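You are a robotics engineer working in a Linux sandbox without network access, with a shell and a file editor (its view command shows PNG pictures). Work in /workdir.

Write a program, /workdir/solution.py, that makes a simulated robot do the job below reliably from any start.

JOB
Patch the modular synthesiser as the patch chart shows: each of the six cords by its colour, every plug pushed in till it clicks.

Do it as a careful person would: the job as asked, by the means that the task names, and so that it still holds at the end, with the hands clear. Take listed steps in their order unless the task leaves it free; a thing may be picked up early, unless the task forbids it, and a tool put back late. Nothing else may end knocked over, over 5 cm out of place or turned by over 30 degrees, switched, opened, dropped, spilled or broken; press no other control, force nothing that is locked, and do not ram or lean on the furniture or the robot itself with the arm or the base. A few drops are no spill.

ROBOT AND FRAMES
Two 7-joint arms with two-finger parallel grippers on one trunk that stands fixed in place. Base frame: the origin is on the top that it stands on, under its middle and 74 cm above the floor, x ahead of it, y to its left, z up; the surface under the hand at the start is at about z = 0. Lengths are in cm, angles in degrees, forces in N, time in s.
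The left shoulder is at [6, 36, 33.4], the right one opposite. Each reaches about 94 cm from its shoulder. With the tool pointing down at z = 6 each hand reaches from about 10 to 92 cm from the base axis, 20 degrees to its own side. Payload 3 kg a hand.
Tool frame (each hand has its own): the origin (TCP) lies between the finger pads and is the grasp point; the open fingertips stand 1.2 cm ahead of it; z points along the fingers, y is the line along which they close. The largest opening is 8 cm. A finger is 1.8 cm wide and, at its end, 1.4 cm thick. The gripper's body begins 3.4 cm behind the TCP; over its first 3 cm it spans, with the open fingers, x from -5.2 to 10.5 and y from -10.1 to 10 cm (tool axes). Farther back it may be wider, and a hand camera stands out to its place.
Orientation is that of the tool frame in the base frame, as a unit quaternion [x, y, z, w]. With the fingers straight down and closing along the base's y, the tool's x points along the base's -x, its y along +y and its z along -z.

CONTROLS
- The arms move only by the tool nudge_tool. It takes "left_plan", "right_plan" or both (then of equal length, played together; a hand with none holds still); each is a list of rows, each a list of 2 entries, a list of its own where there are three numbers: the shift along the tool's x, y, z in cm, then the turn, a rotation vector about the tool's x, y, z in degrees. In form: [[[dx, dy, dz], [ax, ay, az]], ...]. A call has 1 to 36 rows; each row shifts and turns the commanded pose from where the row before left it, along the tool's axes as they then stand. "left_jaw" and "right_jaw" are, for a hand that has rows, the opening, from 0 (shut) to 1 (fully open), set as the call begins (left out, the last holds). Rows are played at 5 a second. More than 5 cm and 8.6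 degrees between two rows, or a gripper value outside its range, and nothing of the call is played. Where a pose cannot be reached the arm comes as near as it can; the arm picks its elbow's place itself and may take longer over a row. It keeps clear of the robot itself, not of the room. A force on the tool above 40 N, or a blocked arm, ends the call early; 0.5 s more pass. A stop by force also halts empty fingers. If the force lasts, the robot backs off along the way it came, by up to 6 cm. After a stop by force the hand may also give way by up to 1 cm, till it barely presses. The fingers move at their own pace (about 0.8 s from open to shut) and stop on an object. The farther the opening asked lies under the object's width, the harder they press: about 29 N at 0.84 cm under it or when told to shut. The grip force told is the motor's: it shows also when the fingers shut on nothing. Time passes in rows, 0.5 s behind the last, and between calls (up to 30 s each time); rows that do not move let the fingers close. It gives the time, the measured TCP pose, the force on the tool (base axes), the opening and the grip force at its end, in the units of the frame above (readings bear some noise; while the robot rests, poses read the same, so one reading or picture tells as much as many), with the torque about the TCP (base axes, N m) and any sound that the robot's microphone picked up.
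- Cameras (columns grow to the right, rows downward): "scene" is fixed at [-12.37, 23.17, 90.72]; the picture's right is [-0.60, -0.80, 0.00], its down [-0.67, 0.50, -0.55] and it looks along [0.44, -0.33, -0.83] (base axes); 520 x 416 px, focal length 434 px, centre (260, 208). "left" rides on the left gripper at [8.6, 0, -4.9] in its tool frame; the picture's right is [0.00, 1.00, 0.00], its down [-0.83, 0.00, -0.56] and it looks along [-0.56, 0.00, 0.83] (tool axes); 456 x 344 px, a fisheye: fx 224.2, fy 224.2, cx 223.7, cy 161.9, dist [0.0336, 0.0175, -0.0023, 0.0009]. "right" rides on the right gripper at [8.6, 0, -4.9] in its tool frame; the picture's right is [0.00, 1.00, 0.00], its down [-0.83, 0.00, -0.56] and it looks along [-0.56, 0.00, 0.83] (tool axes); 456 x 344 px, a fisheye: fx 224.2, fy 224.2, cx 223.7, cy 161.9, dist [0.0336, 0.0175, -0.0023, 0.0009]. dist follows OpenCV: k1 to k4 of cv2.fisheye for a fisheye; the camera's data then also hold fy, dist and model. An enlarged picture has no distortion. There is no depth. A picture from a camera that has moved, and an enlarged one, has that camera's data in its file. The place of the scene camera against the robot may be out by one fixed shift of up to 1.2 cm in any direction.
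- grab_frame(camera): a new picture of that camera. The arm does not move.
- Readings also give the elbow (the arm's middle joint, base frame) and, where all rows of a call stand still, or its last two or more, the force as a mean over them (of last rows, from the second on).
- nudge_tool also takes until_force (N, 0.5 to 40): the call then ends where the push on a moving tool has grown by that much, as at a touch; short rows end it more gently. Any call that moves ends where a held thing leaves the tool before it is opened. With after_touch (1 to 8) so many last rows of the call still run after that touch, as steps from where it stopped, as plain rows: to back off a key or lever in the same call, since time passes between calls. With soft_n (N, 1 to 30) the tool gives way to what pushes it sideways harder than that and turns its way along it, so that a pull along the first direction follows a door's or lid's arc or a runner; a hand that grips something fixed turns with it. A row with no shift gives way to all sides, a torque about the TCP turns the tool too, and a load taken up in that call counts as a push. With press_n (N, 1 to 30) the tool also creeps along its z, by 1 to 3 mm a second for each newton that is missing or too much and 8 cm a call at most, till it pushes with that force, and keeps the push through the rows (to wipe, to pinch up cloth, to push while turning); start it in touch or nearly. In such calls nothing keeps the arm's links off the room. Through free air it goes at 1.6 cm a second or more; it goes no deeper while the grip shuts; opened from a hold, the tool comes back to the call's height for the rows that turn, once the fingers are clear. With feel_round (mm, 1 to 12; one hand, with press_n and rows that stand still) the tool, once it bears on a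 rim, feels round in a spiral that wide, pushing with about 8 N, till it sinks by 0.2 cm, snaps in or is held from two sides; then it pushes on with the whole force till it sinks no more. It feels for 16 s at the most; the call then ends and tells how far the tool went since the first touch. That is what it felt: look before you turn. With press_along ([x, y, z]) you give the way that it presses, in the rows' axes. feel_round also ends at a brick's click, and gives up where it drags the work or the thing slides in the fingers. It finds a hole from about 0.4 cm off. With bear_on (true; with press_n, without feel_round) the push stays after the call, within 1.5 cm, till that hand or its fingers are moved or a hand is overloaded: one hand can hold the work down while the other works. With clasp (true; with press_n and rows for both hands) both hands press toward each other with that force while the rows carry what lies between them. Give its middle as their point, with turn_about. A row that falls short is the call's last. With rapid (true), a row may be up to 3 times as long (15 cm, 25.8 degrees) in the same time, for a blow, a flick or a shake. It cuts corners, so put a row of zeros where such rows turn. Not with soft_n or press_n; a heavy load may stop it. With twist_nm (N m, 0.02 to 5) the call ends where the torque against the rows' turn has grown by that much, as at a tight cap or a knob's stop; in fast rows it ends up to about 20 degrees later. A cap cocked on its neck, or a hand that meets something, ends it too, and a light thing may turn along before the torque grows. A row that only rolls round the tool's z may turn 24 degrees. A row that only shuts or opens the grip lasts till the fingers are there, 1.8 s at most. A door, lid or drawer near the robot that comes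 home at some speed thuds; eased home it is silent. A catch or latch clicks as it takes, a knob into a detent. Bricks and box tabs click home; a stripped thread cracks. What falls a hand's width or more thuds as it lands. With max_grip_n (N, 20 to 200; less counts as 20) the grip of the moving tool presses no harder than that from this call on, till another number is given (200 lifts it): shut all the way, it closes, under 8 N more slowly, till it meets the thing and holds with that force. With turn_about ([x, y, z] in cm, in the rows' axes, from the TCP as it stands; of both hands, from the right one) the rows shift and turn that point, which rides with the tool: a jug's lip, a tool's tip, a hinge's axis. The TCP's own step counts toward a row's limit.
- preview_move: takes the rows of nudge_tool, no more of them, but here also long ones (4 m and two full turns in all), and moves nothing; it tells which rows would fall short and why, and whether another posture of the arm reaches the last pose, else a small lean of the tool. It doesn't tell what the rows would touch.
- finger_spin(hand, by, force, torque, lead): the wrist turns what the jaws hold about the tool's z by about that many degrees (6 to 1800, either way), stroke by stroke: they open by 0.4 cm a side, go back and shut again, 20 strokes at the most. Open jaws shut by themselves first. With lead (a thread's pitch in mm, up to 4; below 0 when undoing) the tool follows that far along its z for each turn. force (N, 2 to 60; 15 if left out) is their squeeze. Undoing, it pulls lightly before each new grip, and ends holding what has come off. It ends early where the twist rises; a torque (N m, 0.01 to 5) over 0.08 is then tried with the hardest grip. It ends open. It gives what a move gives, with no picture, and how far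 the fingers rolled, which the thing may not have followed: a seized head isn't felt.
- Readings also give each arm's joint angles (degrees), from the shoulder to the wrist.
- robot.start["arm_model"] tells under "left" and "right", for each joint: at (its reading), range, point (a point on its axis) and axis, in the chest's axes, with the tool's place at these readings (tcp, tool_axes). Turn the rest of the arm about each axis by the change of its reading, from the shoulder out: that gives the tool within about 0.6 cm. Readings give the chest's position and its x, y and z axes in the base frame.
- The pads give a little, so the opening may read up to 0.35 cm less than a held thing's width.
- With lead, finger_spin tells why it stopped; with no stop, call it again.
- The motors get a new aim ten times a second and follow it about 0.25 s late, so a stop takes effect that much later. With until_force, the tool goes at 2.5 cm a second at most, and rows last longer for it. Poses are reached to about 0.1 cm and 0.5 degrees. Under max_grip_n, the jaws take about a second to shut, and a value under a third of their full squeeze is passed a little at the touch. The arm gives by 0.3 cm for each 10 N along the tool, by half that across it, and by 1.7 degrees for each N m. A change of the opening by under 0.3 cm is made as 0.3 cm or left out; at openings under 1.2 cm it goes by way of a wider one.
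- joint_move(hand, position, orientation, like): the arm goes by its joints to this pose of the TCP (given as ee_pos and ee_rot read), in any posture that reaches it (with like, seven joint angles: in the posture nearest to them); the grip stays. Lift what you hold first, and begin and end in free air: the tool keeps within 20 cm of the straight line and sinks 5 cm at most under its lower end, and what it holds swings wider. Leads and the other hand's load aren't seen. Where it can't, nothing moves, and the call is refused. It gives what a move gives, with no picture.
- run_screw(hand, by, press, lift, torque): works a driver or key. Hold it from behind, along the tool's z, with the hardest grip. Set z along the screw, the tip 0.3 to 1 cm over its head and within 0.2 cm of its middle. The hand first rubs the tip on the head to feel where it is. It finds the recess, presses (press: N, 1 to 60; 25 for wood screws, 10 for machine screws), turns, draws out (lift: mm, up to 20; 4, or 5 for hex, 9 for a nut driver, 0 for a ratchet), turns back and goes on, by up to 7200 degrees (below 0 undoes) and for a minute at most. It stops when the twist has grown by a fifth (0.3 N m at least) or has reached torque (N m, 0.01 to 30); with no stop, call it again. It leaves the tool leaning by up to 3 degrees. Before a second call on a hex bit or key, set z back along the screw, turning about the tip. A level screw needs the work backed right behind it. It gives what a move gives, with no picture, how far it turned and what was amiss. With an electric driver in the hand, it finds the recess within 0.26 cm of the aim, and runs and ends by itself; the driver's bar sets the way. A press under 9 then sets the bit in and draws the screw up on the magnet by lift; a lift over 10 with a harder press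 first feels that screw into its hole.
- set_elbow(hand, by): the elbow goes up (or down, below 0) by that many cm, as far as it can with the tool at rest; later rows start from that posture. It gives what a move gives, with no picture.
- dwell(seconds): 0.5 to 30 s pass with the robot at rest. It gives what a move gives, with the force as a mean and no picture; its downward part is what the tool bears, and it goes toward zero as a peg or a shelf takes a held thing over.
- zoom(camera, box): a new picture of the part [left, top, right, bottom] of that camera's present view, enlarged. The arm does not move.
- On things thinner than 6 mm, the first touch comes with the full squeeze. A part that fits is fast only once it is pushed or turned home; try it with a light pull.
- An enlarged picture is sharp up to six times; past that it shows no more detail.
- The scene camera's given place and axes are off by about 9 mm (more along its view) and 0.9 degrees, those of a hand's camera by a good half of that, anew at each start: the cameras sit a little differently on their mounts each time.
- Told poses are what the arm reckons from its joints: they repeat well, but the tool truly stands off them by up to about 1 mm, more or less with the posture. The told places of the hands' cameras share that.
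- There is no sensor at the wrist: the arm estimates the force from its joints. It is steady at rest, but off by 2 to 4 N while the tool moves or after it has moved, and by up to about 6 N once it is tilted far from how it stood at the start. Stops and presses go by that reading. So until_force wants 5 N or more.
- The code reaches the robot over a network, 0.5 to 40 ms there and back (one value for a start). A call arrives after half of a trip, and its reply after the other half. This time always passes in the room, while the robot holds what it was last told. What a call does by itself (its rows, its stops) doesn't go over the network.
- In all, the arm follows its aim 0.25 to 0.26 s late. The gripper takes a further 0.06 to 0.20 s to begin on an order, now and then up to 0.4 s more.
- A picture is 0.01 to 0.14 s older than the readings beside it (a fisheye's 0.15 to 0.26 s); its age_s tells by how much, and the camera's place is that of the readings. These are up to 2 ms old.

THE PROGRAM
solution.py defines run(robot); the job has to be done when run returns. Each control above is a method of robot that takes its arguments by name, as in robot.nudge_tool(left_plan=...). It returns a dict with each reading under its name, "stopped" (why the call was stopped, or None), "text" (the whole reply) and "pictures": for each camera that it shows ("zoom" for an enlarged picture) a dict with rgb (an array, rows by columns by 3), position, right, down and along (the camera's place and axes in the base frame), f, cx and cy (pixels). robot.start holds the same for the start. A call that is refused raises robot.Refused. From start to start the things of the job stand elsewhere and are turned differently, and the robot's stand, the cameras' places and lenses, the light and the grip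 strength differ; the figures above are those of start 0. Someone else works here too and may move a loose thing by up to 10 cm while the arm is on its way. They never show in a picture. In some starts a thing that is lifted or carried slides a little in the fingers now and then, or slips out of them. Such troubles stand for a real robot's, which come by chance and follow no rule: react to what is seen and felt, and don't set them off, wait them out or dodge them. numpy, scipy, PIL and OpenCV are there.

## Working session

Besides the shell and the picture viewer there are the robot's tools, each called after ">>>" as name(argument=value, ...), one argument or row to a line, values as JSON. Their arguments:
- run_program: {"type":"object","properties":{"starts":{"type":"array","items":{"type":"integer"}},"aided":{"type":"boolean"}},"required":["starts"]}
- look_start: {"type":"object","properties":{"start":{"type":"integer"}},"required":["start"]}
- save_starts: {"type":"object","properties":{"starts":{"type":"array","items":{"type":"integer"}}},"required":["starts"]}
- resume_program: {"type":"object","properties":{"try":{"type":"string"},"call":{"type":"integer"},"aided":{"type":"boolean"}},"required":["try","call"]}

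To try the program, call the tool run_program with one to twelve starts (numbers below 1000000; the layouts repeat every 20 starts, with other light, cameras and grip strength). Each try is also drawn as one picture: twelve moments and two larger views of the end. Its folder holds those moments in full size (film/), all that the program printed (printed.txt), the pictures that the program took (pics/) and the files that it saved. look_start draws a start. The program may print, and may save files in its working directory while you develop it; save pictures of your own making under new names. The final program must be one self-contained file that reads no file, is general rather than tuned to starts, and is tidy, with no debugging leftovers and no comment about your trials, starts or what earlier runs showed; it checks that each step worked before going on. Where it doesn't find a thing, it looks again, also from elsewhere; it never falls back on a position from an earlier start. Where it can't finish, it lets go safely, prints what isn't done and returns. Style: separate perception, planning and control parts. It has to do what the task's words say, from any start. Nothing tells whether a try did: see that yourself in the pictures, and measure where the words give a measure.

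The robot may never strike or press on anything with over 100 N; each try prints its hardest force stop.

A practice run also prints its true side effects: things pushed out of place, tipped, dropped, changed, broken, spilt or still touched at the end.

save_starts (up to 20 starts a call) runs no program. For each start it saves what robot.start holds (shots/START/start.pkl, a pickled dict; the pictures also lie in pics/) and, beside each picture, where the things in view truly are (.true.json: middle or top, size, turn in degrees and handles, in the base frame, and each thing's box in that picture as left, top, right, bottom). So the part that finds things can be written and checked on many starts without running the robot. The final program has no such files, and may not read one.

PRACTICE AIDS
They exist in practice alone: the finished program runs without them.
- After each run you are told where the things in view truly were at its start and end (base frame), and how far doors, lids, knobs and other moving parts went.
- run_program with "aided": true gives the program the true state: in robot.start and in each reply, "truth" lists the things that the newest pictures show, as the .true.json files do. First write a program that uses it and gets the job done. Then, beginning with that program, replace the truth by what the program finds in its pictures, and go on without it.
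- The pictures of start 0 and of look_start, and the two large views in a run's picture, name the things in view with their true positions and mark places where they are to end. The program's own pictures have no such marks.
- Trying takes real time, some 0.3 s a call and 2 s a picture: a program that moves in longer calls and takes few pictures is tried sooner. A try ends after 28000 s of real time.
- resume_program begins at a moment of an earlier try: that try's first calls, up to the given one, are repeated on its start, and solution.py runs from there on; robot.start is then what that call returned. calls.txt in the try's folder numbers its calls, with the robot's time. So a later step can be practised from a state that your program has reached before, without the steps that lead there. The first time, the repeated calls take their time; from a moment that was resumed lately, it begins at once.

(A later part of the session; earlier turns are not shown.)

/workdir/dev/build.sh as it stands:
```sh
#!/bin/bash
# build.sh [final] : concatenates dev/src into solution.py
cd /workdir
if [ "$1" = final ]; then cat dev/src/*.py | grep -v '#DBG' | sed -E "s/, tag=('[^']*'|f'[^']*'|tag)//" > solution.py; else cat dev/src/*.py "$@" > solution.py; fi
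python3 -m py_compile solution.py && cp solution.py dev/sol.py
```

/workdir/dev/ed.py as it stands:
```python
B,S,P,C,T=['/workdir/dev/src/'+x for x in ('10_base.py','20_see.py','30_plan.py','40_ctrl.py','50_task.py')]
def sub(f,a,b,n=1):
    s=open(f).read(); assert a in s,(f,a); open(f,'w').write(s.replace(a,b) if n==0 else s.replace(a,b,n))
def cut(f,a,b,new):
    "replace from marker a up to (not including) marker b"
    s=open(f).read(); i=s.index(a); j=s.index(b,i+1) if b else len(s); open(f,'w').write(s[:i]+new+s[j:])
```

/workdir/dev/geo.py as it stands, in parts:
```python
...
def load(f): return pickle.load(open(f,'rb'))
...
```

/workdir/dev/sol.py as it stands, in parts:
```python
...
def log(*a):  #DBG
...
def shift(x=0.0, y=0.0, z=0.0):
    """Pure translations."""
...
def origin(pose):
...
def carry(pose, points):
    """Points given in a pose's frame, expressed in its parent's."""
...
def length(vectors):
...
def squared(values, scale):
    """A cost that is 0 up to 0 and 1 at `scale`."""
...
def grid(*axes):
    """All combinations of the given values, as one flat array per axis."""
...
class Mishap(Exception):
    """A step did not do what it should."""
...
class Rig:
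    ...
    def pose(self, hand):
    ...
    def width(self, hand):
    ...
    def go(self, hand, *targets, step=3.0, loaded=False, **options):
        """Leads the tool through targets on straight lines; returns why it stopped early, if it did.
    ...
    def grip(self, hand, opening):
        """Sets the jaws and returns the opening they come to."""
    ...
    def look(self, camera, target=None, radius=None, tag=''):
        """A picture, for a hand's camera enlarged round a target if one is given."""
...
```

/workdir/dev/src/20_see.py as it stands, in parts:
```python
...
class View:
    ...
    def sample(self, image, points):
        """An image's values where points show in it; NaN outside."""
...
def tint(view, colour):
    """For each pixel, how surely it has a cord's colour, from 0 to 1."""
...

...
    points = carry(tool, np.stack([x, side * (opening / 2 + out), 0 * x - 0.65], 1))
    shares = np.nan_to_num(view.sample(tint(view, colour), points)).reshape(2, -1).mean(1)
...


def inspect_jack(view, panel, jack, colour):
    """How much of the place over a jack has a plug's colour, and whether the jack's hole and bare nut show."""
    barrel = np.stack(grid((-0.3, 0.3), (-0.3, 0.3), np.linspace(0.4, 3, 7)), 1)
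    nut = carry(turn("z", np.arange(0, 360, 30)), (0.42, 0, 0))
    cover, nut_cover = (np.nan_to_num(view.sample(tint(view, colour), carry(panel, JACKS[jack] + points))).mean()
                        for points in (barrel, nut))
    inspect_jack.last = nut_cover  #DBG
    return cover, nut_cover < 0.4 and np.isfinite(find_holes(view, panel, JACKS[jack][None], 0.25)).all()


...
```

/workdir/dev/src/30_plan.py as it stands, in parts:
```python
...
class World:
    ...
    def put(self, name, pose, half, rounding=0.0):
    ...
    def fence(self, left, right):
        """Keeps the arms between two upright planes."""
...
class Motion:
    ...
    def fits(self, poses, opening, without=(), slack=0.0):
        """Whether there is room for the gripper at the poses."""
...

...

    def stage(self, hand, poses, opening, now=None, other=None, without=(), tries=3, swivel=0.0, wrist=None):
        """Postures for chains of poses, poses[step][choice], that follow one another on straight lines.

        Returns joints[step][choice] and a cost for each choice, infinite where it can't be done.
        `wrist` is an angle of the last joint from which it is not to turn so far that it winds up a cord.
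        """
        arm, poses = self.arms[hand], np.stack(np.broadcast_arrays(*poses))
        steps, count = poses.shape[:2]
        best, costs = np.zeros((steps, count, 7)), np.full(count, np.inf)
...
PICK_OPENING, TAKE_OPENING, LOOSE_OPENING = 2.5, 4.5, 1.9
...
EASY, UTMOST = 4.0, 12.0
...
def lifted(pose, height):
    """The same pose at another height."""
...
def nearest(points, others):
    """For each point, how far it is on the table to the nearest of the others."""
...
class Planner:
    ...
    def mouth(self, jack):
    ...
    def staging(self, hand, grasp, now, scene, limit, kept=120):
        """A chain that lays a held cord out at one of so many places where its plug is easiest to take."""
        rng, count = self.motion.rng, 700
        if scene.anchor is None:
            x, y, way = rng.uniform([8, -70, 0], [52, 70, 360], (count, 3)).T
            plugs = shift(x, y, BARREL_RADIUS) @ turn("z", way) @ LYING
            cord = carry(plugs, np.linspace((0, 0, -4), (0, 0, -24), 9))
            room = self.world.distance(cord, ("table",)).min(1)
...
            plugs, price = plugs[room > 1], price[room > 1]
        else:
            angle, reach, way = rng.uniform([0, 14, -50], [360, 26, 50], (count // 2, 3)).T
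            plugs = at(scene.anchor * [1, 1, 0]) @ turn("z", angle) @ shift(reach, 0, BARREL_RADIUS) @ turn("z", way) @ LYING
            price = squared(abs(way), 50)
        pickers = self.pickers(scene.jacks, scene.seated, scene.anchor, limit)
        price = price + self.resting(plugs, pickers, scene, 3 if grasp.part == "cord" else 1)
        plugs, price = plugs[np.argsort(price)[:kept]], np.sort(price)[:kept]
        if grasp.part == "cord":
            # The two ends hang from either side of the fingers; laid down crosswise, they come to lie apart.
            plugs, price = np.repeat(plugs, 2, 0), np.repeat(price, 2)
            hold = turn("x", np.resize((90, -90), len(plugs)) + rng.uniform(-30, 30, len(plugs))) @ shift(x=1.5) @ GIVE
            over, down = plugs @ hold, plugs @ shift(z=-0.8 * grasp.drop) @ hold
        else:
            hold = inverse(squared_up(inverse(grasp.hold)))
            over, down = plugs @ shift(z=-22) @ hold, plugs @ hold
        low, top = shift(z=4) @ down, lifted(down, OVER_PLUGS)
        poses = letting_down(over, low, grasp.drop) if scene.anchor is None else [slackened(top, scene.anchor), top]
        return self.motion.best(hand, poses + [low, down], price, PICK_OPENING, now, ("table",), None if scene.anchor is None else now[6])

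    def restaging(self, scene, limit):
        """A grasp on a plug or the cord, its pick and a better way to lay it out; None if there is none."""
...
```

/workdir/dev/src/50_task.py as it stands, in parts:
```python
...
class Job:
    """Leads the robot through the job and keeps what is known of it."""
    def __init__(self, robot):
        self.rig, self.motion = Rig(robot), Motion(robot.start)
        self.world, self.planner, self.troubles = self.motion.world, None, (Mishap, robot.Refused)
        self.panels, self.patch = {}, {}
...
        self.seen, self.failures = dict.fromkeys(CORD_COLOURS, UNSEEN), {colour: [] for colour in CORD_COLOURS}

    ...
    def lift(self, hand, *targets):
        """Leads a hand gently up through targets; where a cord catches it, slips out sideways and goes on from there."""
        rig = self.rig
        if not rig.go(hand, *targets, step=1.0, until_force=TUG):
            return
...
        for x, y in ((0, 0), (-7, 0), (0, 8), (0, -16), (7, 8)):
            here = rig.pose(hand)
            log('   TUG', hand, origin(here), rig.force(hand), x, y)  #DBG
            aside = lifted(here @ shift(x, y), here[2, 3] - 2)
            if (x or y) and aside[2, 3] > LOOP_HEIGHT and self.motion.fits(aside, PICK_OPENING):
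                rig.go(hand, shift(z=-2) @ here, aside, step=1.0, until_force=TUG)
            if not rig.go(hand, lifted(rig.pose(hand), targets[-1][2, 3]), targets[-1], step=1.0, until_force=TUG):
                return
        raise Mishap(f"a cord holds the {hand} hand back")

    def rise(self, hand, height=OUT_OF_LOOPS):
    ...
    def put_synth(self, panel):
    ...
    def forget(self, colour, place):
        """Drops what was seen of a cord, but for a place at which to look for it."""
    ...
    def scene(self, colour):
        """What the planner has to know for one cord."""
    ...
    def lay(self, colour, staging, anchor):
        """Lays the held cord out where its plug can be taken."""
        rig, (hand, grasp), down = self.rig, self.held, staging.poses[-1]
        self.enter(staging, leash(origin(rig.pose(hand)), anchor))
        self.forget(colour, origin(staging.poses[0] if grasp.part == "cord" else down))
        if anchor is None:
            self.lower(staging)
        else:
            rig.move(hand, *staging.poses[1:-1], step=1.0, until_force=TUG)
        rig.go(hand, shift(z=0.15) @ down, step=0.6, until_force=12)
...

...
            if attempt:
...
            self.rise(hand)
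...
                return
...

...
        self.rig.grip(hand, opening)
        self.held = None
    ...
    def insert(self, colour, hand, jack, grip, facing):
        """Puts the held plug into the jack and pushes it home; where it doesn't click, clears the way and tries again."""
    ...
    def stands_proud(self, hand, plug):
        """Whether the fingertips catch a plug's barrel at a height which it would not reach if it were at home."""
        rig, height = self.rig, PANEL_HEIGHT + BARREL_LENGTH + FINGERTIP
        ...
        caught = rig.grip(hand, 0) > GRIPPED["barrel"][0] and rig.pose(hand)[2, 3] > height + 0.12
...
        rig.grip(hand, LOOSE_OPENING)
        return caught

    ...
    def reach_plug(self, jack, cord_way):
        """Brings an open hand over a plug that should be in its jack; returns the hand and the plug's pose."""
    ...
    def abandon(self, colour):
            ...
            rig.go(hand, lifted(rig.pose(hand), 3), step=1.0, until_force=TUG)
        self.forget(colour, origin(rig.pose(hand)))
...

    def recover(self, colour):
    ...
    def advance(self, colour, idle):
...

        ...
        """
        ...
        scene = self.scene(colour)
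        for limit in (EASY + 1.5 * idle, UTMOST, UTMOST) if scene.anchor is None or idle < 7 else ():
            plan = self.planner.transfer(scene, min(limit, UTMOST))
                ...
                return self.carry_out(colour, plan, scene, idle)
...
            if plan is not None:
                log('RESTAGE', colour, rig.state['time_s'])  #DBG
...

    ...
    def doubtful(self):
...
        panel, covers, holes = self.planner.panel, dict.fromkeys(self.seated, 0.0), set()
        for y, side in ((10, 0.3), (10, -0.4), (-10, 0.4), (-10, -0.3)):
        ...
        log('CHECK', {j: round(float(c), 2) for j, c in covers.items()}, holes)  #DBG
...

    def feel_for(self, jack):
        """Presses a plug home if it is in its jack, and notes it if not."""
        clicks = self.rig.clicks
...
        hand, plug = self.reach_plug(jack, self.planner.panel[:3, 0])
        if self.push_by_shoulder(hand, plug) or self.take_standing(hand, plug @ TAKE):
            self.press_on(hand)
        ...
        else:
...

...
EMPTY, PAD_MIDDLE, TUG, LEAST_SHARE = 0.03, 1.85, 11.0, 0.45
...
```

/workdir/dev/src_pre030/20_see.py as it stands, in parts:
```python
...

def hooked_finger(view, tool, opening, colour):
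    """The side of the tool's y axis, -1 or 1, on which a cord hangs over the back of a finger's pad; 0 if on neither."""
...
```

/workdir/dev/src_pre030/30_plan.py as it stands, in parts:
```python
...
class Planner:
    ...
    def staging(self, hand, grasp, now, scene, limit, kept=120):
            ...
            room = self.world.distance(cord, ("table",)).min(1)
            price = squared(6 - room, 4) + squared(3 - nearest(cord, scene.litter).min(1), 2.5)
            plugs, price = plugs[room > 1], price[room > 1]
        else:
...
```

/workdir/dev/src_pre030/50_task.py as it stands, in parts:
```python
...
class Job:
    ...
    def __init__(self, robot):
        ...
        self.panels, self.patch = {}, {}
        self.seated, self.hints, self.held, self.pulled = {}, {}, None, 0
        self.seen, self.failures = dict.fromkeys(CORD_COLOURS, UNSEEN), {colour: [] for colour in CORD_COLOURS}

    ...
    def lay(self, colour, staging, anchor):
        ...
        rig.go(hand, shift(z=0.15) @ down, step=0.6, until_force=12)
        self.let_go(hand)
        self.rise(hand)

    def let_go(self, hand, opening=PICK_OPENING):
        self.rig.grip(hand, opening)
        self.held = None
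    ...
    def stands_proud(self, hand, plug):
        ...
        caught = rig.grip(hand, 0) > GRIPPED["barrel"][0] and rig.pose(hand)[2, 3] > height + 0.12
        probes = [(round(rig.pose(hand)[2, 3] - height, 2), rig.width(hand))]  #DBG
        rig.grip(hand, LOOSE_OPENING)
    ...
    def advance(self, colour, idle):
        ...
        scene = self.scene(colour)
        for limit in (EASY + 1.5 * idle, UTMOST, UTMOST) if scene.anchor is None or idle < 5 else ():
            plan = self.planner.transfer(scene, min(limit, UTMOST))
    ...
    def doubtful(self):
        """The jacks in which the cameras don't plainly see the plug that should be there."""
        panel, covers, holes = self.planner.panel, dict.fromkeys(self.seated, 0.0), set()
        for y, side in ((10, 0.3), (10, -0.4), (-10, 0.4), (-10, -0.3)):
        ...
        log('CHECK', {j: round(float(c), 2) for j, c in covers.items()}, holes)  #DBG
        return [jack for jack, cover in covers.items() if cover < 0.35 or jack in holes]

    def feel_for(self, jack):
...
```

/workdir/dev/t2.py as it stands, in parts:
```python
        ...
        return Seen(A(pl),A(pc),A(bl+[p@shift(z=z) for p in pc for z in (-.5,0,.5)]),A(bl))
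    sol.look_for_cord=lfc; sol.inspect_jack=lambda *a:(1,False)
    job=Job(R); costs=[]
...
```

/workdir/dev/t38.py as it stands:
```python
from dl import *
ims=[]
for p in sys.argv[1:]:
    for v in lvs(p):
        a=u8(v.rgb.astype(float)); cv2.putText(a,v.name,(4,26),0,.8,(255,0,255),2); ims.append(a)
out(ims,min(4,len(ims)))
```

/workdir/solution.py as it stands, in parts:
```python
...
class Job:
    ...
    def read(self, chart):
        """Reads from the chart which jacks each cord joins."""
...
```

View /workdir/tmp/a.png

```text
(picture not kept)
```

```bash
cd /workdir; cat > tmp/e1.py <<'E'
import sys; sys.path.insert(0,'/workdir/dev')
from ed import *
cut(S,'def hooked_finger(','def inspect_jack(','''def hangs_on_finger(view, tool, opening, colour):
    """Whether a cord hangs over the back of a pad of the camera's own hand."""
    side, x, out = grid((-1, 1), np.linspace(-0.2, 1.3, 6), np.linspace(0.2, 1.0, 6))
    points = carry(tool, np.stack([x, side * (opening / 2 + out), 0 * x - 0.65], 1))
    shares = np.nan_to_num(view.sample(tint(view, colour), points)).reshape(2, -1).mean(1)
    log('  hooked?', shares, opening)  #DBG
    return shares.max() > 0.15


''')
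sub(P,'''    def stage(self, hand''','''    def widest(self, pose):
        """How wide there is room to open the gripper at a pose."""
        return next((opening for opening in (7.0, 5.5, 4.0) if self.fits(pose, opening, ("table",), -0.3)), PICK_OPENING)

    def stage(self, hand''')
sub(P,'''            price = squared(6 - room, 4) + squared(3 - nearest(cord, scene.litter).min(1), 2.5)
''','''            price = squared(7.5 - room, 3) if grasp.part == "cord" else squared(6 - room, 4)
            price += squared(3 - nearest(cord, scene.litter).min(1), 2.5)
''')
sub(T,'''        self.let_go(hand)
        self.rise(hand)

    def let_go(self, hand, opening=PICK_OPENING):
''','''        self.leave(colour, hand)

    def leave(self, colour, hand):
        """Lets go of a cord on the table and rises; while it comes along on a finger, brings it down and tries again."""
        rig, down = self.rig, self.rig.pose(hand)
        for attempt in range(3):
            if attempt:
                log('HOOKED', colour, rig.state['time_s'])  #DBG
                rig.go(hand, shift(z=1) @ down, step=1.0, until_force=TUG, opening=0.5)
            self.let_go(hand, self.motion.widest(down))
            self.rise(hand)
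            if not hangs_on_finger(rig.look(hand, tag='left'), rig.pose(hand), rig.width(hand), colour):
                return
        raise Mishap(f"it hangs on the {hand} hand")

    def let_go(self, hand, opening):
''')
sub(T,'''        self.forget(colour, origin(rig.pose(hand)))
        self.let_go(hand)
''','''        self.forget(colour, origin(rig.pose(hand)))
        self.let_go(hand, self.motion.widest(rig.pose(hand)))
''')
cut(T,"        probes = [(round(rig.pose","        return caught",'''        log('  GAUGE', hand, caught, round(rig.pose(hand)[2, 3] - height, 2), rig.width(hand))  #DBG
        rig.grip(hand, LOOSE_OPENING)
''')
sub(T,'''        self.seated, self.hints, self.held, self.pulled = {}, {}, None, 0
''','''        self.seated, self.hints, self.held, self.pulled, self.tugged = {}, {}, None, 0, set()
''')
sub(T,'''            return
        for x, y in ((0, 0), (-7, 0)''','''            return
        self.tugged |= {jack for jack in self.seated if length((self.planner.mouth(jack) - origin(rig.pose(hand)))[:2]) < 8}
        for x, y in ((0, 0), (-7, 0)''')
sub(T,'''        return [jack for jack, cover in covers.items() if cover < 0.35 or jack in holes]
''','''        return [jack for jack, cover in covers.items() if cover < 0.35 or jack in holes | self.tugged]
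''')
sub(T,'''        """The jacks in which the cameras don't plainly see the plug that should be there."""
''','''        """The jacks whose plugs may have been tugged at, or are not plainly to be seen in them."""
''')
sub(T,'''        clicks = self.rig.clicks
        hand, plug = self.reach_plug(jack, self.planner.panel[:3, 0])
''','''        clicks = self.rig.clicks
        self.tugged.discard(jack)
        hand, plug = self.reach_plug(jack, self.planner.panel[:3, 0])
''')
sub(T,"if scene.anchor is None or idle < 5 else ():","if scene.anchor is None or idle < 7 else ():")
sub(T,'''            plan = self.planner.restaging(scene, min(limit + 2, UTMOST))
''','''            plan = self.planner.restaging(scene, min(limit + 2, UTMOST)) if scene.anchor is None or idle < 5 else None
''')
E
cp -r dev/src dev/src_pre030; python3 tmp/e1.py; cat > dev/x3.py <<'E'


def run(robot):
    if "arm_model" not in robot.start: robot.start["arm_model"] = pickle.load(open('/workdir/shots/6/start.pkl', 'rb'))["arm_model"]
    job = Job(robot); rig = job.rig
    job.world.fence(55, -60); job.put_synth(shift(33.5, -7, 5)); job.world.put("chart", shift(68, 0), (10, 25, 31))
    p = rig.pose("left"); down = lifted(p, 3.0)
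    log('widest', job.motion.widest(down))
    if p[2, 3] > 20:
        hangs_on_finger(rig.look("left", tag='own'), rig.pose("left"), rig.width("left"), 'green')
        rig.go("left", shift(z=1) @ down, step=1.0, until_force=TUG, opening=0.5)
        rig.look("left", tag='low')
    else:
        rig.go("left", down, step=0.6, until_force=12)
    job.leave('green', 'left')
E
dev/build.sh dev/x3.py
```

```text
(no output)
```

>>> resume_program(
  try="027_start126",
  call=65,
)

```text
start 126: the program ran to its end; ended at 148 s after 11 calls; force stops 0; side effects: none; picture: runs/030_start126/film.png
truly, at the start (base frame, cm): red patch cord middle [23.0, 30.1, 0.2]; red patch plug middle [22.2, 19.2, 0.6], turned -173.0 degrees; red patch plug middle [26.1, 19.6, 0.6], turned -174.0 degrees; yellow patch cord middle [34.2, 30.5, 0.2]; yellow patch plug middle [30.5, 20.4, 0.6], turned -15.0 degrees; yellow patch plug middle [34.2, 19.3, 0.6], turned 172.0 degrees; blue patch cord middle [38.8, 33.1, 0.4]; blue patch plug middle [43.1, 22.9, 0.6], turned 28.0 degrees; blue patch plug middle [46.0, 25.1, 0.6], turned 32.0 degrees; green patch cord middle [22.5, -36.0, 0.2]; green patch plug middle [19.9, -25.3, 0.6], turned 3.0 degrees; green patch plug middle [23.9, -25.1, 0.6], turned -176.0 degrees; orange patch cord middle [31.1, -45.6, 0.2]; orange patch plug middle [28.0, -35.1, 0.6], turned 6.0 degrees; orange patch plug middle [32.0, -34.6, 0.6], turned 6.0 degrees; purple patch cord middle [44.3, -49.2, 0.2]
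truly, at the end (base frame, cm): red patch cord middle [23.0, 30.1, 0.2]; red patch plug middle [22.2, 19.2, 0.6], turned -173.0 degrees; red patch plug middle [26.1, 19.6, 0.6], turned -174.0 degrees; yellow patch cord middle [34.2, 30.6, 0.2]; yellow patch plug middle [30.5, 20.4, 0.6], turned -7.0 degrees; yellow patch plug middle [34.1, 19.6, 0.6], turned 169.0 degrees; blue patch cord middle [38.7, 33.1, 0.4]; blue patch plug middle [43.1, 22.9, 0.6], turned 30.0 degrees; blue patch plug middle [46.0, 25.1, 0.6], turned 32.0 degrees; green patch cord middle [31.4, 19.6, 1.4]; green patch plug middle [41.7, 19.9, 0.6], turned -66.0 degrees; green patch plug middle [33.3, 16.3, 0.9], turned -144.0 degrees; orange patch cord middle [31.1, -45.6, 0.2]; orange patch plug middle [28.0, -35.1, 0.6], turned 6.0 degrees; orange patch plug middle [32.0, -34.6, 0.6], turned -174.0 degrees; purple patch cord middle [44.3, -49.2, 0.2]
```

>>> resume_program(
  try="027_start126",
  call=62,
)

```text
start 126: the program ran to its end; ended at 126 s after 7 calls; force stops 0; side effects: none; picture: runs/031_start126/film.png
truly, at the start (base frame, cm): red patch cord middle [23.0, 30.1, 0.2]; red patch plug middle [22.2, 19.2, 0.6], turned -173.0 degrees; red patch plug middle [26.1, 19.6, 0.6], turned -174.0 degrees; yellow patch cord middle [34.2, 30.5, 0.2]; yellow patch plug middle [30.5, 20.4, 0.6], turned -15.0 degrees; yellow patch plug middle [34.2, 19.3, 0.6], turned 172.0 degrees; blue patch cord middle [38.8, 33.1, 0.4]; blue patch plug middle [43.1, 22.9, 0.6], turned 28.0 degrees; blue patch plug middle [46.0, 25.1, 0.6], turned 32.0 degrees; green patch cord middle [22.5, -36.0, 0.2]; green patch plug middle [19.9, -25.3, 0.6], turned 3.0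 degrees; green patch plug middle [23.9, -25.1, 0.6], turned -176.0 degrees; orange patch cord middle [31.1, -45.6, 0.2]; orange patch plug middle [28.0, -35.1, 0.6], turned 6.0 degrees; orange patch plug middle [32.0, -34.6, 0.6], turned 6.0 degrees; purple patch cord middle [44.3, -49.2, 0.2]
truly, at the end (base frame, cm): red patch cord middle [23.0, 30.1, 0.2]; red patch plug middle [22.2, 19.2, 0.6], turned -173.0 degrees; red patch plug middle [26.1, 19.6, 0.6], turned -174.0 degrees; yellow patch cord middle [34.2, 30.5, 0.2]; yellow patch plug middle [30.5, 20.4, 0.6], turned 173.0 degrees; yellow patch plug middle [34.2, 19.3, 0.6], turned 171.0 degrees; blue patch cord middle [38.8, 33.1, 0.4]; blue patch plug middle [43.1, 22.9, 0.6], turned 28.0 degrees; blue patch plug middle [46.0, 25.1, 0.6], turned 32.0 degrees; green patch cord middle [37.0, 19.1, 3.2]; green patch plug middle [49.5, 18.8, 0.6], turned -103.0 degrees; green patch plug middle [43.6, 12.0, 3.6], turned -157.0 degrees; orange patch cord middle [31.1, -45.6, 0.2]; orange patch plug middle [28.0, -35.1, 0.6], turned 6.0 degrees; orange patch plug middle [32.0, -34.6, 0.6], turned -174.0 degrees; purple patch cord middle [44.3, -49.2, 0.2]
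```

```bash
cd /workdir; cut -c1-150 runs/030_start126/log.txt runs/031_start126/log.txt; cd dev; python3 t38.py '030_start126/v*' '031_start126/v*'; cd ..; dev/build.sh; sed -n 80,120p dev/t2.py
```

```text
widest 5.5
   shot v001_own_left
  hooked? [0.  0.5] 2.48
   t=134.7 nudge_tool left p [31.95 17.51  3.96] F [ 0.7 -1.8  1.4] w 0.46 q [ 62  12 -15 165  46   5 -74]  
   shot v002_low_left
   t=137.5 nudge_tool left p [31.95 17.5   3.98] F [ 0.6 -1.7  1.3] w 7.06 q [ 62  12 -15 165  46   5 -74]  
   t=146.7 nudge_tool left p [31.89 17.55 26.05] F [ 1.  -0.9 -1.1] w 7.06 q [ 69 -44 -35 163 -28  58 -19]  
   shot v003_left_left
  hooked? [0. 0.] 7.06
widest 4.0
   t=113.2 nudge_tool left p [31.92 17.3   2.98] F [0.4 0.  2. ] w 0.18 q [ 48  14  -2 165  38   1 -69]  
   t=114.8 nudge_tool left p [31.91 17.31  2.96] F [ 0.5 -0.4  2. ] w 3.98 q [ 48  14  -2 165  38   1 -69]  
   t=124.4 nudge_tool left p [31.96 17.42 26.06] F [ 0.6 -0.1 -1.7] w 3.98 q [ 60 -40 -27 164 -21  55 -25]  
   shot v001_left_left
  hooked? [0. 0.] 3.98
        Job.find_hole(job,hand,seat)
    def ab(colour): costs.append('ABANDON'); Job.abandon(job,colour)
    job.stands_proud=sp; job.find_hole=fh; job.abandon=ab
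    last=['']; sol.print=lambda s:last.__setitem__(0,s)
    job.lay=lay; job.hand_over=ho; job.pick=pk; job.recover=rec; job.unplug=unp; R.held=1.08
    t=time.time()
    try:
        job.survey()
        for c in job.order():
            job.connect(c,6); costs.append('|')
        job.inspect(); job.withdraw()
    except Mishap as e: print('survey',e)
    print(n,origin(panel)[1].round(),' '.join(costs),job.undone(),'sim',round(R.t),'cpu',round(time.time()-t),flush=True)
```

View /workdir/tmp/a.png

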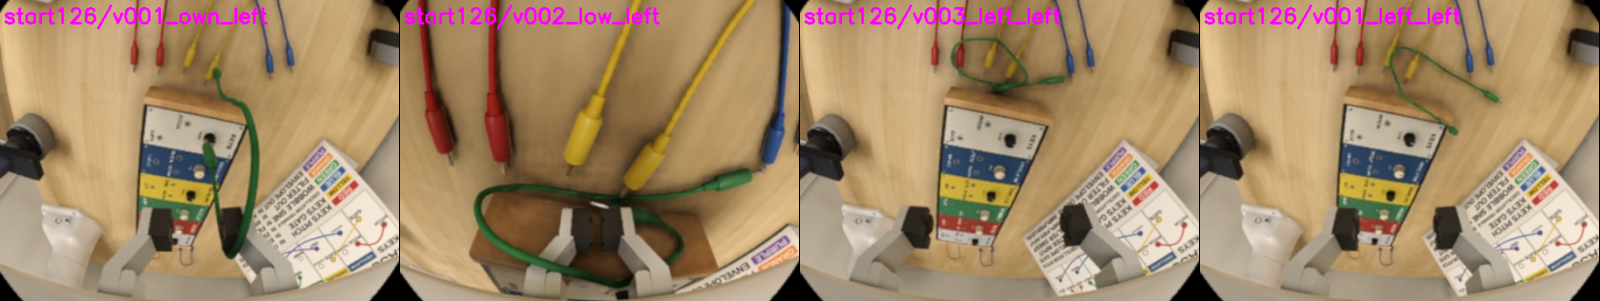

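```bash
cd /workdir; sed -i 's/    sol.look_for_cord=lfc; sol.inspect_jack/    sol.hangs_on_finger=lambda *a:rng.random()<.1; sol.look_for_cord=lfc; sol.inspect_jack/' dev/t2.py; cd tmp/m; (KEEL=0.05 SC=2 timeout 560 python3 ../../dev/t2.py 0 6 7 1 2 12 13 14 15 > a.txt 2>&1 &  KEEL=0.05 SC=2 timeout 560 python3 ../../dev/t2.py 0 16 17 18 19 10 11 3 4 > b.txt 2>&1; wait); cut -c1-330 a.txt b.txt
```

```text
6 -5.0 (rc1:8) r2/0/12 l2/1/4 | (lb0:6) R r1/0/11 [tpko] (lb0:5) r3/0/13 (rb2:5) r2/0/4 | (rb0:6) r1/0/3 r1/2/4 | (rb0:3) r2/2/6 r1/0/3 | (rb0:4) r1/0/2 r1/0/4 PROUD | R r2/0/5 r2/0/3 | [] sim 1558 cpu 69
7 -6.0 (lc0:9) l1/2/4 r1/0/2 [tpko] (lb0:2) r1/0/4 | (lb0:8) r3/0/7 r2/0/4 | (rb2:1) r1/1/5 r1/0/3 [tpko] (lb0:1) r2/0/3 | r2/1/4 PROUD r1/0/3 | (rb0:2) r2/0/4 r1/0/3 | r2/0/6 l2/0/4 | [] sim 1479 cpu 56
1 -16.0 (rc0:6) r0/0/11 r3/0/5 | (rb0:2) r0/1/13 (rb0:4) r3/1/5 | (lc1:3) r1/0/3 r1/0/3 | (rb0:3) r2/0/4 r2/0/5 | (rb1:1) r0/0/4 r2/2/7 | r4/4/16 r2/0/8 | [] sim 1364 cpu 62
2 13.0 (lb0:4) l1/0/7 l2/0/3 | (lb0:2) l3/1/7 l2/0/4 | (lc0:3) l1/1/6 l2/0/4 | (lb0:2) R l0/2/6 (lb0:1) l2/0/4 | (lb1:2) l2/1/7 l2/0/4 | r2/0/4 l1/0/4 | [] sim 1409 cpu 61
12 -20.0 (rc0:5) r3/0/10 r1/0/3 | (rb0:2) r0/0/6 r1/0/4 | (ls1:5) r5/0/7 r1/0/3 | r2/0/3 r1/0/3 | r1/0/3 r1/0/3 [tpko] (lb0:1) r1/0/3 | r2/1/6 r3/0/5 | [] sim 1325 cpu 50
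13 -16.0 (rc0:2) R r2/0/6 r1/0/3 [tpko] (lb0:13) (lb0:4) r1/0/3 | (rb0:1) r0/0/3 r1/0/3 | (lb2:5) r3/0/7 r2/0/4 | (rc0:2) r1/0/3 r2/0/5 | (rb1:2) r1/0/4 r1/0/3 | (rb1:1) r2/0/5 r1/0/3 | [] sim 1519 cpu 61
14 12.0 (lb2:5) R l2/0/7 l2/0/4 | (rb0:7) r1/0/5 l2/0/4 | (lc0:5) l1/0/9 (lb0:4) l3/0/4 | (rb0:4) l1/2/13 (lb0:4) l1/0/4 | l2/0/6 l1/1/4 | r2/0/5 l2/0/4 | [] sim 1389 cpu 74
15 -13.0 (rc0:3) r0/0/8 r2/0/4 | (lc0:8) r2/0/10 r3/0/5 [tpko] (lb0:8) r4/0/6 | (rb0:3) R r1/0/4 r1/0/3 | r2/0/3 r1/0/3 | (rb0:1) r2/0/3 r1/0/3 | r2/0/5 r2/0/4 | [] sim 1386 cpu 50
16 -17.0 (rc0:3) R r1/0/6 [tpko] (lb0:6) r4/0/10 r1/0/3 | (rb0:2) R r1/0/3 (rb0:0) r1/0/3 | (rc1:4) r1/0/3 r1/0/3 | (rc0:2) r1/0/3 r2/0/4 | r2/0/4 r2/0/4 [tpko] (lb0:1) r1/0/3 | r2/0/4 r2/0/4 | [] sim 1530 cpu 59
17 -16.0 (rc0:5) r1/0/4 r2/0/5 | (rb0:2) r1/0/6 r1/0/4 | (lb2:5) r1/0/2 r1/0/3 | (lb0:2) r1/0/2 r1/0/3 | r1/0/3 r1/0/4 | r2/0/6 r2/0/5 [tpko] (lb0:6) r4/0/8 | [] sim 1359 cpu 53
18 -5.0 (rc0:9) r3/0/6 r1/0/2 | (lb0:3) r1/0/4 r1/0/3 PROUD | (rb1:4) r1/0/4 PROUD l1/0/3 | (rs0:4) r2/2/6 r1/0/4 | r2/0/4 r2/0/4 [tpko] (lb0:1) r1/0/3 | r2/0/5 PROUD r3/0/4 | [] sim 1476 cpu 53
19 -6.0 (rc1:7) R r2/0/11 (rb0:1) r1/0/2 | (ls0:7) r2/0/11 r2/0/4 | (rb2:3) r0/2/4 r2/0/4 | (rs0:2) r1/2/4 r1/0/4 | r2/0/3 r1/0/3 | R r2/0/5 [tpko] (lb0:2) r1/0/5 (lb0:0) l1/0/3 | [] sim 1484 cpu 60
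10 -16.0 (lb1:2) R r1/0/8 (rb0:2) r1/0/3 | (rb0:2) r2/0/7 r2/0/4 | (lb2:1) r1/0/4 r1/0/3 | r2/0/3 r2/0/4 | (lb1:1) r1/0/3 r2/0/4 | r2/0/4 r1/0/2 | [] sim 1331 cpu 51
11 -12.0 (rc1:3) r0/0/2 r1/0/3 | (ls1:3) r2/0/4 r1/0/3 | (rb2:4) (rb0:6) r2/0/7 r1/0/3 | r3/0/6 r1/0/3 | r1/0/2 r2/0/4 | r2/0/5 r1/0/3 | [] sim 1277 cpu 41
3 -19.0 (rc0:2) r0/0/5 r2/0/3 | (rb0:1) r0/0/2 r2/0/4 | l4/0/7 [tpko] (rb0:2) r1/0/4 r1/0/2 | r1/0/3 r3/0/5 | r1/0/3 r1/0/3 | r2/0/4 r1/0/2 | [] sim 1299 cpu 50
4 -17.0 (rc0:5) r3/0/10 r2/0/5 | (rb2:2) r0/0/5 r2/0/4 | r2/0/5 r2/0/3 | r2/0/3 r1/0/3 | r2/0/4 r1/0/3 | (rb0:1) r1/0/4 r1/0/3 | [] sim 1231 cpu 49
```

```bash
cd /workdir; dev/build.sh final; wc -l solution.py; python3 -m pyflakes solution.py 2>&1 | head; awk 'length>132{print FILENAME": "FNR": "length}' solution.py; python3 - <<'E'
import ast,re
src=open('/workdir/solution.py').read(); t=ast.parse(src)
names=set()
for n in ast.walk(t):
    if isinstance(n,(ast.FunctionDef,ast.ClassDef)): names.add(n.name)
for n in t.body:
    if isinstance(n,ast.Assign):
        for x in ast.walk(n):
            if isinstance(x,ast.Name) and isinstance(x.ctx,ast.Store): names.add(x.id)
    if isinstance(n,(ast.Import,ast.ImportFrom)):
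        for a in n.names: names.add(a.asname or a.name)
print('once:',[n for n in names if len(re.findall(r'\b'+n+r'\b',src))<2])
for f in ast.walk(t):
    if isinstance(f,ast.FunctionDef):
        st={x.id for x in ast.walk(f) if isinstance(x,ast.Name) and isinstance(x.ctx,ast.Store)}|{a.arg for a in f.args.args}
        ld={x.id for x in ast.walk(f) if isinstance(x,ast.Name) and isinstance(x.ctx,ast.Load)}
        u=st-ld-{'_','self'}
        if u: print(f.name,u)
at=set(re.findall(r'self\.(\w+)',src))
print('attr once:',[a for a in at if len(re.findall(r'\.'+a+r'\b',src))<2 and a not in names])
E
grep -n "log(\|tag\b\|DBG\|\.last\|pickle\|truth\|note\b" solution.py; sed -n 130,255p dev/src/20_see.py
```

```text
2204 solution.py
python3.13: No module named pyflakes
solution.py: 1124: 134
solution.py: 1278: 138
solution.py: 1296: 133
solution.py: 1796: 133
once: ['run', 'heading']
aim {'shows'}
attr once: []
215:    red, green, blue = np.moveaxis(np.log(np.asarray(rgb, np.float32) + 12), -1, 0)
295:    light = np.log(view.sample(view.rgb.max(2), points) + 15)
        return None
    lines = np.array([image[row - 1:row + 2, column], image[row, column - 1:column + 2]])
    return np.array([row, column]) + (lines[:, 0] - lines[:, 2]) / (2 * lines @ [1, -2, 1] - 1e-9)


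def hole_map(view, points, cell):
    """How much each point of a raster looks like the dark mouth of a jack."""
    light = np.log(view.sample(view.rgb.max(2), points) + 15)
    unseen = ndimage.maximum_filter(np.isnan(light), int(0.9 / cell))
    light = np.nan_to_num(light, nan=4.0)
    mouth = cv2.filter2D(light, -1, disc(0.9 * HOLE_RADIUS, cell))
    reach = 1.7 * HOLE_RADIUS / cell
    blurred = cv2.GaussianBlur(light, (0, 0), 0.08 / cell)
    ring = [ndimage.shift(blurred, reach * np.array([np.cos(a), np.sin(a)]), order=0, mode="nearest")
            for a in np.arange(12) * np.pi / 6]
    return np.where(unseen, 0, np.min(ring, 0) - mouth), np.where(unseen, -9, -mouth)


def align_jacks(view, panel):
    """Where on the panel's plane the jacks seem to lie in a view whose camera is only roughly known."""
    cell, xs, ys = 0.08, np.arange(-12, 6, 0.08), np.arange(-26, 26, 0.08)
    holes = ndimage.maximum_filter(hole_map(view, plane(panel, xs, ys), cell)[0].clip(0, 0.5), 7)
    holes = cv2.GaussianBlur(holes, (0, 0), 1.5)
    x, y, yaw, scale = grid(np.arange(-3, 3.1, 0.25), np.arange(-3, 3.1, 0.25), np.arange(-4, 4.1, 1), (0.96, 0.98, 1, 1.02, 1.04))
    points = carry(shift(x, y) @ turn("z", yaw), JACK_POINTS) * scale[:, None, None]
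    scores = np.nan_to_num(sample_pixels(holes, (points[..., 1::-1] - [ys[0], xs[0]]) / cell)).sum(1)
    return points[scores.argmax()]


def find_holes(view, panel, guesses, reach):
    """The pixel of the jack mouth near each guess (panel frame), or NaN where none shows."""
    cell = 0.025
    span = np.arange(-reach - 0.6, reach + 0.6, cell)
    inner = np.abs(span) <= reach
    pixels = np.full((len(guesses), 2), np.nan)
    for k, guess in enumerate(guesses):
        holes, darkness = hole_map(view, plane(panel @ at(guess), span, span), cell)
        holes, darkness = holes[inner][:, inner], darkness[inner][:, inner]
        if holes.max() > 0.2:
            place = peak(np.where(ndimage.maximum_filter(holes, 7) == holes.max(), darkness, -9))
            if place is not None:
                pixels[k] = view.project(carry(panel @ at(guess), np.r_[span[inner][0] + place * cell, 0]))
    return pixels


def hole_misses(view, panel, pixels):
    """How far, in cm across the line of sight, the jacks stand from the pixels where they were found."""
    points = carry(panel, JACK_POINTS)
    misses = (view.project(points) - pixels) / view.focal * length(points - view.eye)[:, None]
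    return misses[np.isfinite(misses[:, 0])]


def refine_panel(view, panel, jack, taken):
    """The panel's pose, shifted to fit the open jacks round the given one; also whether that one shows."""
    wanted = np.array([name not in taken and length(JACKS[name] - JACKS[jack]) < 8 for name in JACKS])
    pixels = np.full((len(JACKS), 2), np.nan)
    pixels[wanted] = find_holes(view, panel, JACK_POINTS[wanted], 0.35)

    def misses(numbers):
        return np.r_[hole_misses(view, panel @ at(numbers), pixels).ravel() / 0.015, numbers / 0.3]

    numbers = optimize.least_squares(misses, np.zeros(3), loss="soft_l1", x_scale=0.1).x
    agree = length(hole_misses(view, panel @ at(numbers), pixels)) < 0.05
    names = [name for name, pixel in zip(JACKS, pixels) if np.isfinite(pixel[0])]
    log('   holes', numbers.round(3).tolist(), dict(zip(names, (10 * length(hole_misses(view, panel @ at(numbers), pixels))).round(2).tolist())))  #DBG
    return panel @ at(numbers), jack in np.array(names)[agree]


def calibrate(views, panel):
    """From views of the jacks by one hand: the camera's correction and the panel's pose; None if they disagree."""
    guesses, reach, numbers = [align_jacks(view, panel) for view in views], 0.5, np.zeros(9)

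    def unpack(numbers):
        correction = tweak(numbers)
        return [view.placed(view.pose @ correction) for view in views], panel @ shift(*numbers[6:8]) @ turn("z", numbers[8])

    def misses(numbers, found):
        placed, pose = unpack(numbers)
        return np.concatenate([hole_misses(view, pose, pixels).ravel() for view, pixels in zip(placed, found)])

    for scale in (0.1, 0.02):
        placed, pose = unpack(numbers)
        found = [find_holes(view, pose, guess, reach) for view, guess in zip(placed, guesses)]
        numbers = optimize.least_squares(lambda n: np.r_[misses(n, found), n[:6] * 0.01], numbers,
                                         loss="cauchy", f_scale=scale, x_scale=0.1).x
        guesses, reach = [JACK_POINTS] * len(views), 0.25
    rest = length(misses(numbers, found).reshape(-1, 2))
    log('calibrate', numbers.round(3).tolist(), len(rest), np.percentile(rest, [50, 90]) * 10, origin(unpack(numbers)[1]))  #DBG
    return (tweak(numbers), unpack(numbers)[1]) if (rest < 0.08).sum() >= 5 * len(views) else None


def refine_chart(view, chart):
    """The chart's pose that best lays its colour patches on a close view."""
    points, colours = chart_patches()
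    for blur in (5, 2):
        image = [(view, chroma(cv2.GaussianBlur(view.rgb, (0, 0), blur)))]

        def misfit(numbers):
            slid = numbers * [1, 1, 1, 2, 2, 2]
            return 1e-3 * numbers[3:5] @ numbers[3:5] - likeness(image, carry(chart @ tweak(slid), points), colours)

        start = np.r_[np.zeros((1, 6)), np.eye(6) * blur / 4]
        fit = optimize.minimize(misfit, np.zeros(6), method="Nelder-Mead", options=dict(initial_simplex=start, xatol=0.02))
        chart = chart @ tweak(fit.x * [1, 1, 1, 2, 2, 2])
    return chart, -fit.fun


def read_chart(view, chart):
    """The two jacks that the chart's diagram marks in each colour; None if it can't be read."""
    cell = 0.08
    span = np.arange(-0.96, 1, cell)
    legend = [np.nanmedian(chroma(view.sample(view.rgb, plane(
        chart @ shift(LEGEND_TOP - row * LEGEND_STEP, LEGEND_SIDE), (-0.3, 0, 0.3), (-2.9, -2.7, 2.7, 2.9)))), (0, 1))
        for row in range(len(CORD_COLOURS))]
    paper = np.nanmedian(chroma(view.sample(view.rgb, plane(chart, (14, 19, 23), np.arange(-19, 19)))), (0, 1))
    legend = np.array(legend) - paper
    patch = {colour: [] for colour in CORD_COLOURS}
    for name, (row, side, _) in JACKS.items():
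        tint = chroma(view.sample(view.rgb, plane(chart @ shift(CHART_ROWS[row], side), span, span))) - paper
        shares = tint @ legend.T / (legend ** 2).sum(1)
        kinds = np.where(shares.max(2) > 0.4, (unit(tint) @ unit(legend).T).argmax(2), -1)
        cover = [cv2.filter2D((kinds == k).astype(np.float32), -1, disc(0.4, cell))[5:-5, 5:-5].max() for k in range(len(legend))]
        if max(cover) > 0.75:
            patch[list(CORD_COLOURS)[np.argmax(cover)]].append(name)
        log('  dot', name, np.array(cover)) if 0.5 < max(cover) < 0.9 else 0  #DBG
    return patch if all(len(names) == 2 for names in patch.values()) else None
```

```bash
cd /workdir; sed -n 424,510p dev/src/20_see.py
```

```text
def match_outline(views, images, plug, spread, opening):
    """The change of a plug's pose, by random search, that best puts its colour inside its outline and not outside."""
    rng, numbers = np.random.default_rng(0), np.zeros(5)
    for reach, band in ((1.3, 0.28), (0.6, 0.2), (0.3, 0.12)):
        tries = numbers + reach * spread * rng.normal(size=(1200, 5))
        poses = plug @ at(tries[:, :3]) @ spin(np.c_[tries[:, 3:], np.zeros(len(tries))])
        scores = -0.4 * ((tries / spread) ** 2).sum(1)
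        for view, image in zip(views, images):
            points, outward = visible_outline(view, plug @ tweak(np.r_[numbers, 0]), opening)
            soft = cv2.GaussianBlur(image, (0, 0), 0.4 * band * view.focal[0] / length(origin(plug) - view.eye))
            inside, outside = (view.sample(soft, carry(poses, points + side * band * outward)) for side in (-0.8, 1))
            scores += np.nan_to_num(inside - outside).sum(1)
        numbers = tries[np.argsort(-scores)[:12]].mean(0)
    return numbers


def trace_outline(view, image, plug, reach, opening):
    """Outline points (plug frame), the pixels of the edges found near them, those edges' normals and weights."""
    points, outward = visible_outline(view, plug, opening)
    pixels = view.project(carry(plug, points))
    normals = unit(view.project(carry(plug, points + 0.01 * outward)) - pixels)
    scale = view.focal[0] / length(origin(plug) - view.eye)
    band = max(6, int(0.3 * scale))
    steps = np.arange(-int(2 * reach * scale) - band - 4, int(2 * reach * scale) + band + 5) / 2
    lines = pixels[:, None] + normals[:, None] * steps[:, None]
    rgb = np.sqrt(sample_pixels(cv2.GaussianBlur(view.rgb.astype(np.float32), (0, 0), 1.0), lines))
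    slope = np.nan_to_num(length(np.gradient(rgb, axis=1))) * 2
    share = ndimage.uniform_filter1d(np.nan_to_num(sample_pixels(image, lines)), band, axis=1)
    inside, outside = np.roll(share, band // 2 + 2, 1), np.roll(share, -band // 2 - 2, 1)
    crest = slope >= ndimage.maximum_filter1d(slope, 5, axis=1)
    merit = crest * np.sqrt(slope) * (0.15 + inside) * (1.15 - outside) * (1 - 0.4 * (steps / steps[-1]) ** 2)
    best = merit[:, band:-band].argmax(1) + band
    rows = np.arange(len(points))
    around = best[:, None] + np.arange(-3, 4)
    mass = np.maximum(slope[rows[:, None], around] - 0.6 * slope[rows, best][:, None], 0) + 1e-9
    found = pixels + normals * ((mass * steps[around]).sum(1) / mass.sum(1))[:, None]
    return points, found, normals / scale, np.clip(merit[rows, best] / 0.4, 0, 1) ** 2


def fit_plug(views, colour, plug, spread, opening=None, foreign=()):
    """The plug's pose that best explains its outline, and the share of the outline that agrees.

    `spread` tells how far each of the five numbers of the pose may be off. With an `opening` all is in the frame of
    the tool that holds the plug. The views numbered in `foreign` share an unknown small shift of their camera.
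    """
    images = [tint(view, colour).astype(np.float32) for view in views]
    numbers = np.r_[match_outline(views, images, plug, np.array(spread), opening), 0, 0, 0]
    log('   rough', numbers[:5])  #DBG
    spread = np.r_[spread, 0.1, 0.1, 0.1]

    def unpack(numbers):
        placed = [view.placed(view.pose @ at(numbers[5:])) if k in foreign else view for k, view in enumerate(views)]
        return placed, plug @ tweak(np.r_[numbers[:5], 0])

    def misses(numbers, traces):
        placed, pose = unpack(numbers)
        return np.concatenate([((view.project(carry(pose, points)) - found) * normals).sum(1)
                               for view, (points, found, normals, _) in zip(placed, traces)])

    for reach in np.geomspace(0.22, 0.08, 4):
        placed, pose = unpack(numbers)
        traces = [trace_outline(view, image, pose, reach, opening) for view, image in zip(placed, images)]
        weights = np.concatenate([trace[3] for trace in traces])
        for _ in range(4):
            now = misses(numbers, traces)
            slopes = np.stack([misses(numbers + 1e-3 * step, traces) - now for step in np.eye(8)], 1) / 1e-3
            trust = weights / (1 + (now / (0.45 * reach)) ** 2) ** 2 / (0.4 * reach) ** 2
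            normal = slopes.T @ (slopes * trust[:, None]) + np.diag(spread ** -2.0)
            numbers = numbers - np.linalg.solve(normal, slopes.T @ (trust * now) + numbers / spread ** 2)
    good = (abs(misses(numbers, traces)) < 0.055) & (weights > 0.3)
    fit_plug.last = (unpack(numbers), traces, good)  #DBG
    log('   fit', numbers, 'good', good.mean().round(2), len(good), 'sd', np.sqrt(np.diag(np.linalg.inv(normal)))[:5])  #DBG
    return unpack(numbers)[1], good.mean() if len(good) else 0.0


def fit_lying_plug(views, colour, near):
    """The same for a plug on the table, which may lean on its pin where it doesn't seem to lie flat."""
    spread = (0.25, 0.35, 0.4, 6, 8)
    flat, share = fit_plug(views, colour, near, spread)
    others = [fit_plug(views, colour, plug, spread) for plug in search_plug(views, colour, near)] if share < 0.6 else []
    return next((fit for fit in others if fit[1] > share + 0.05), (flat, share))
```

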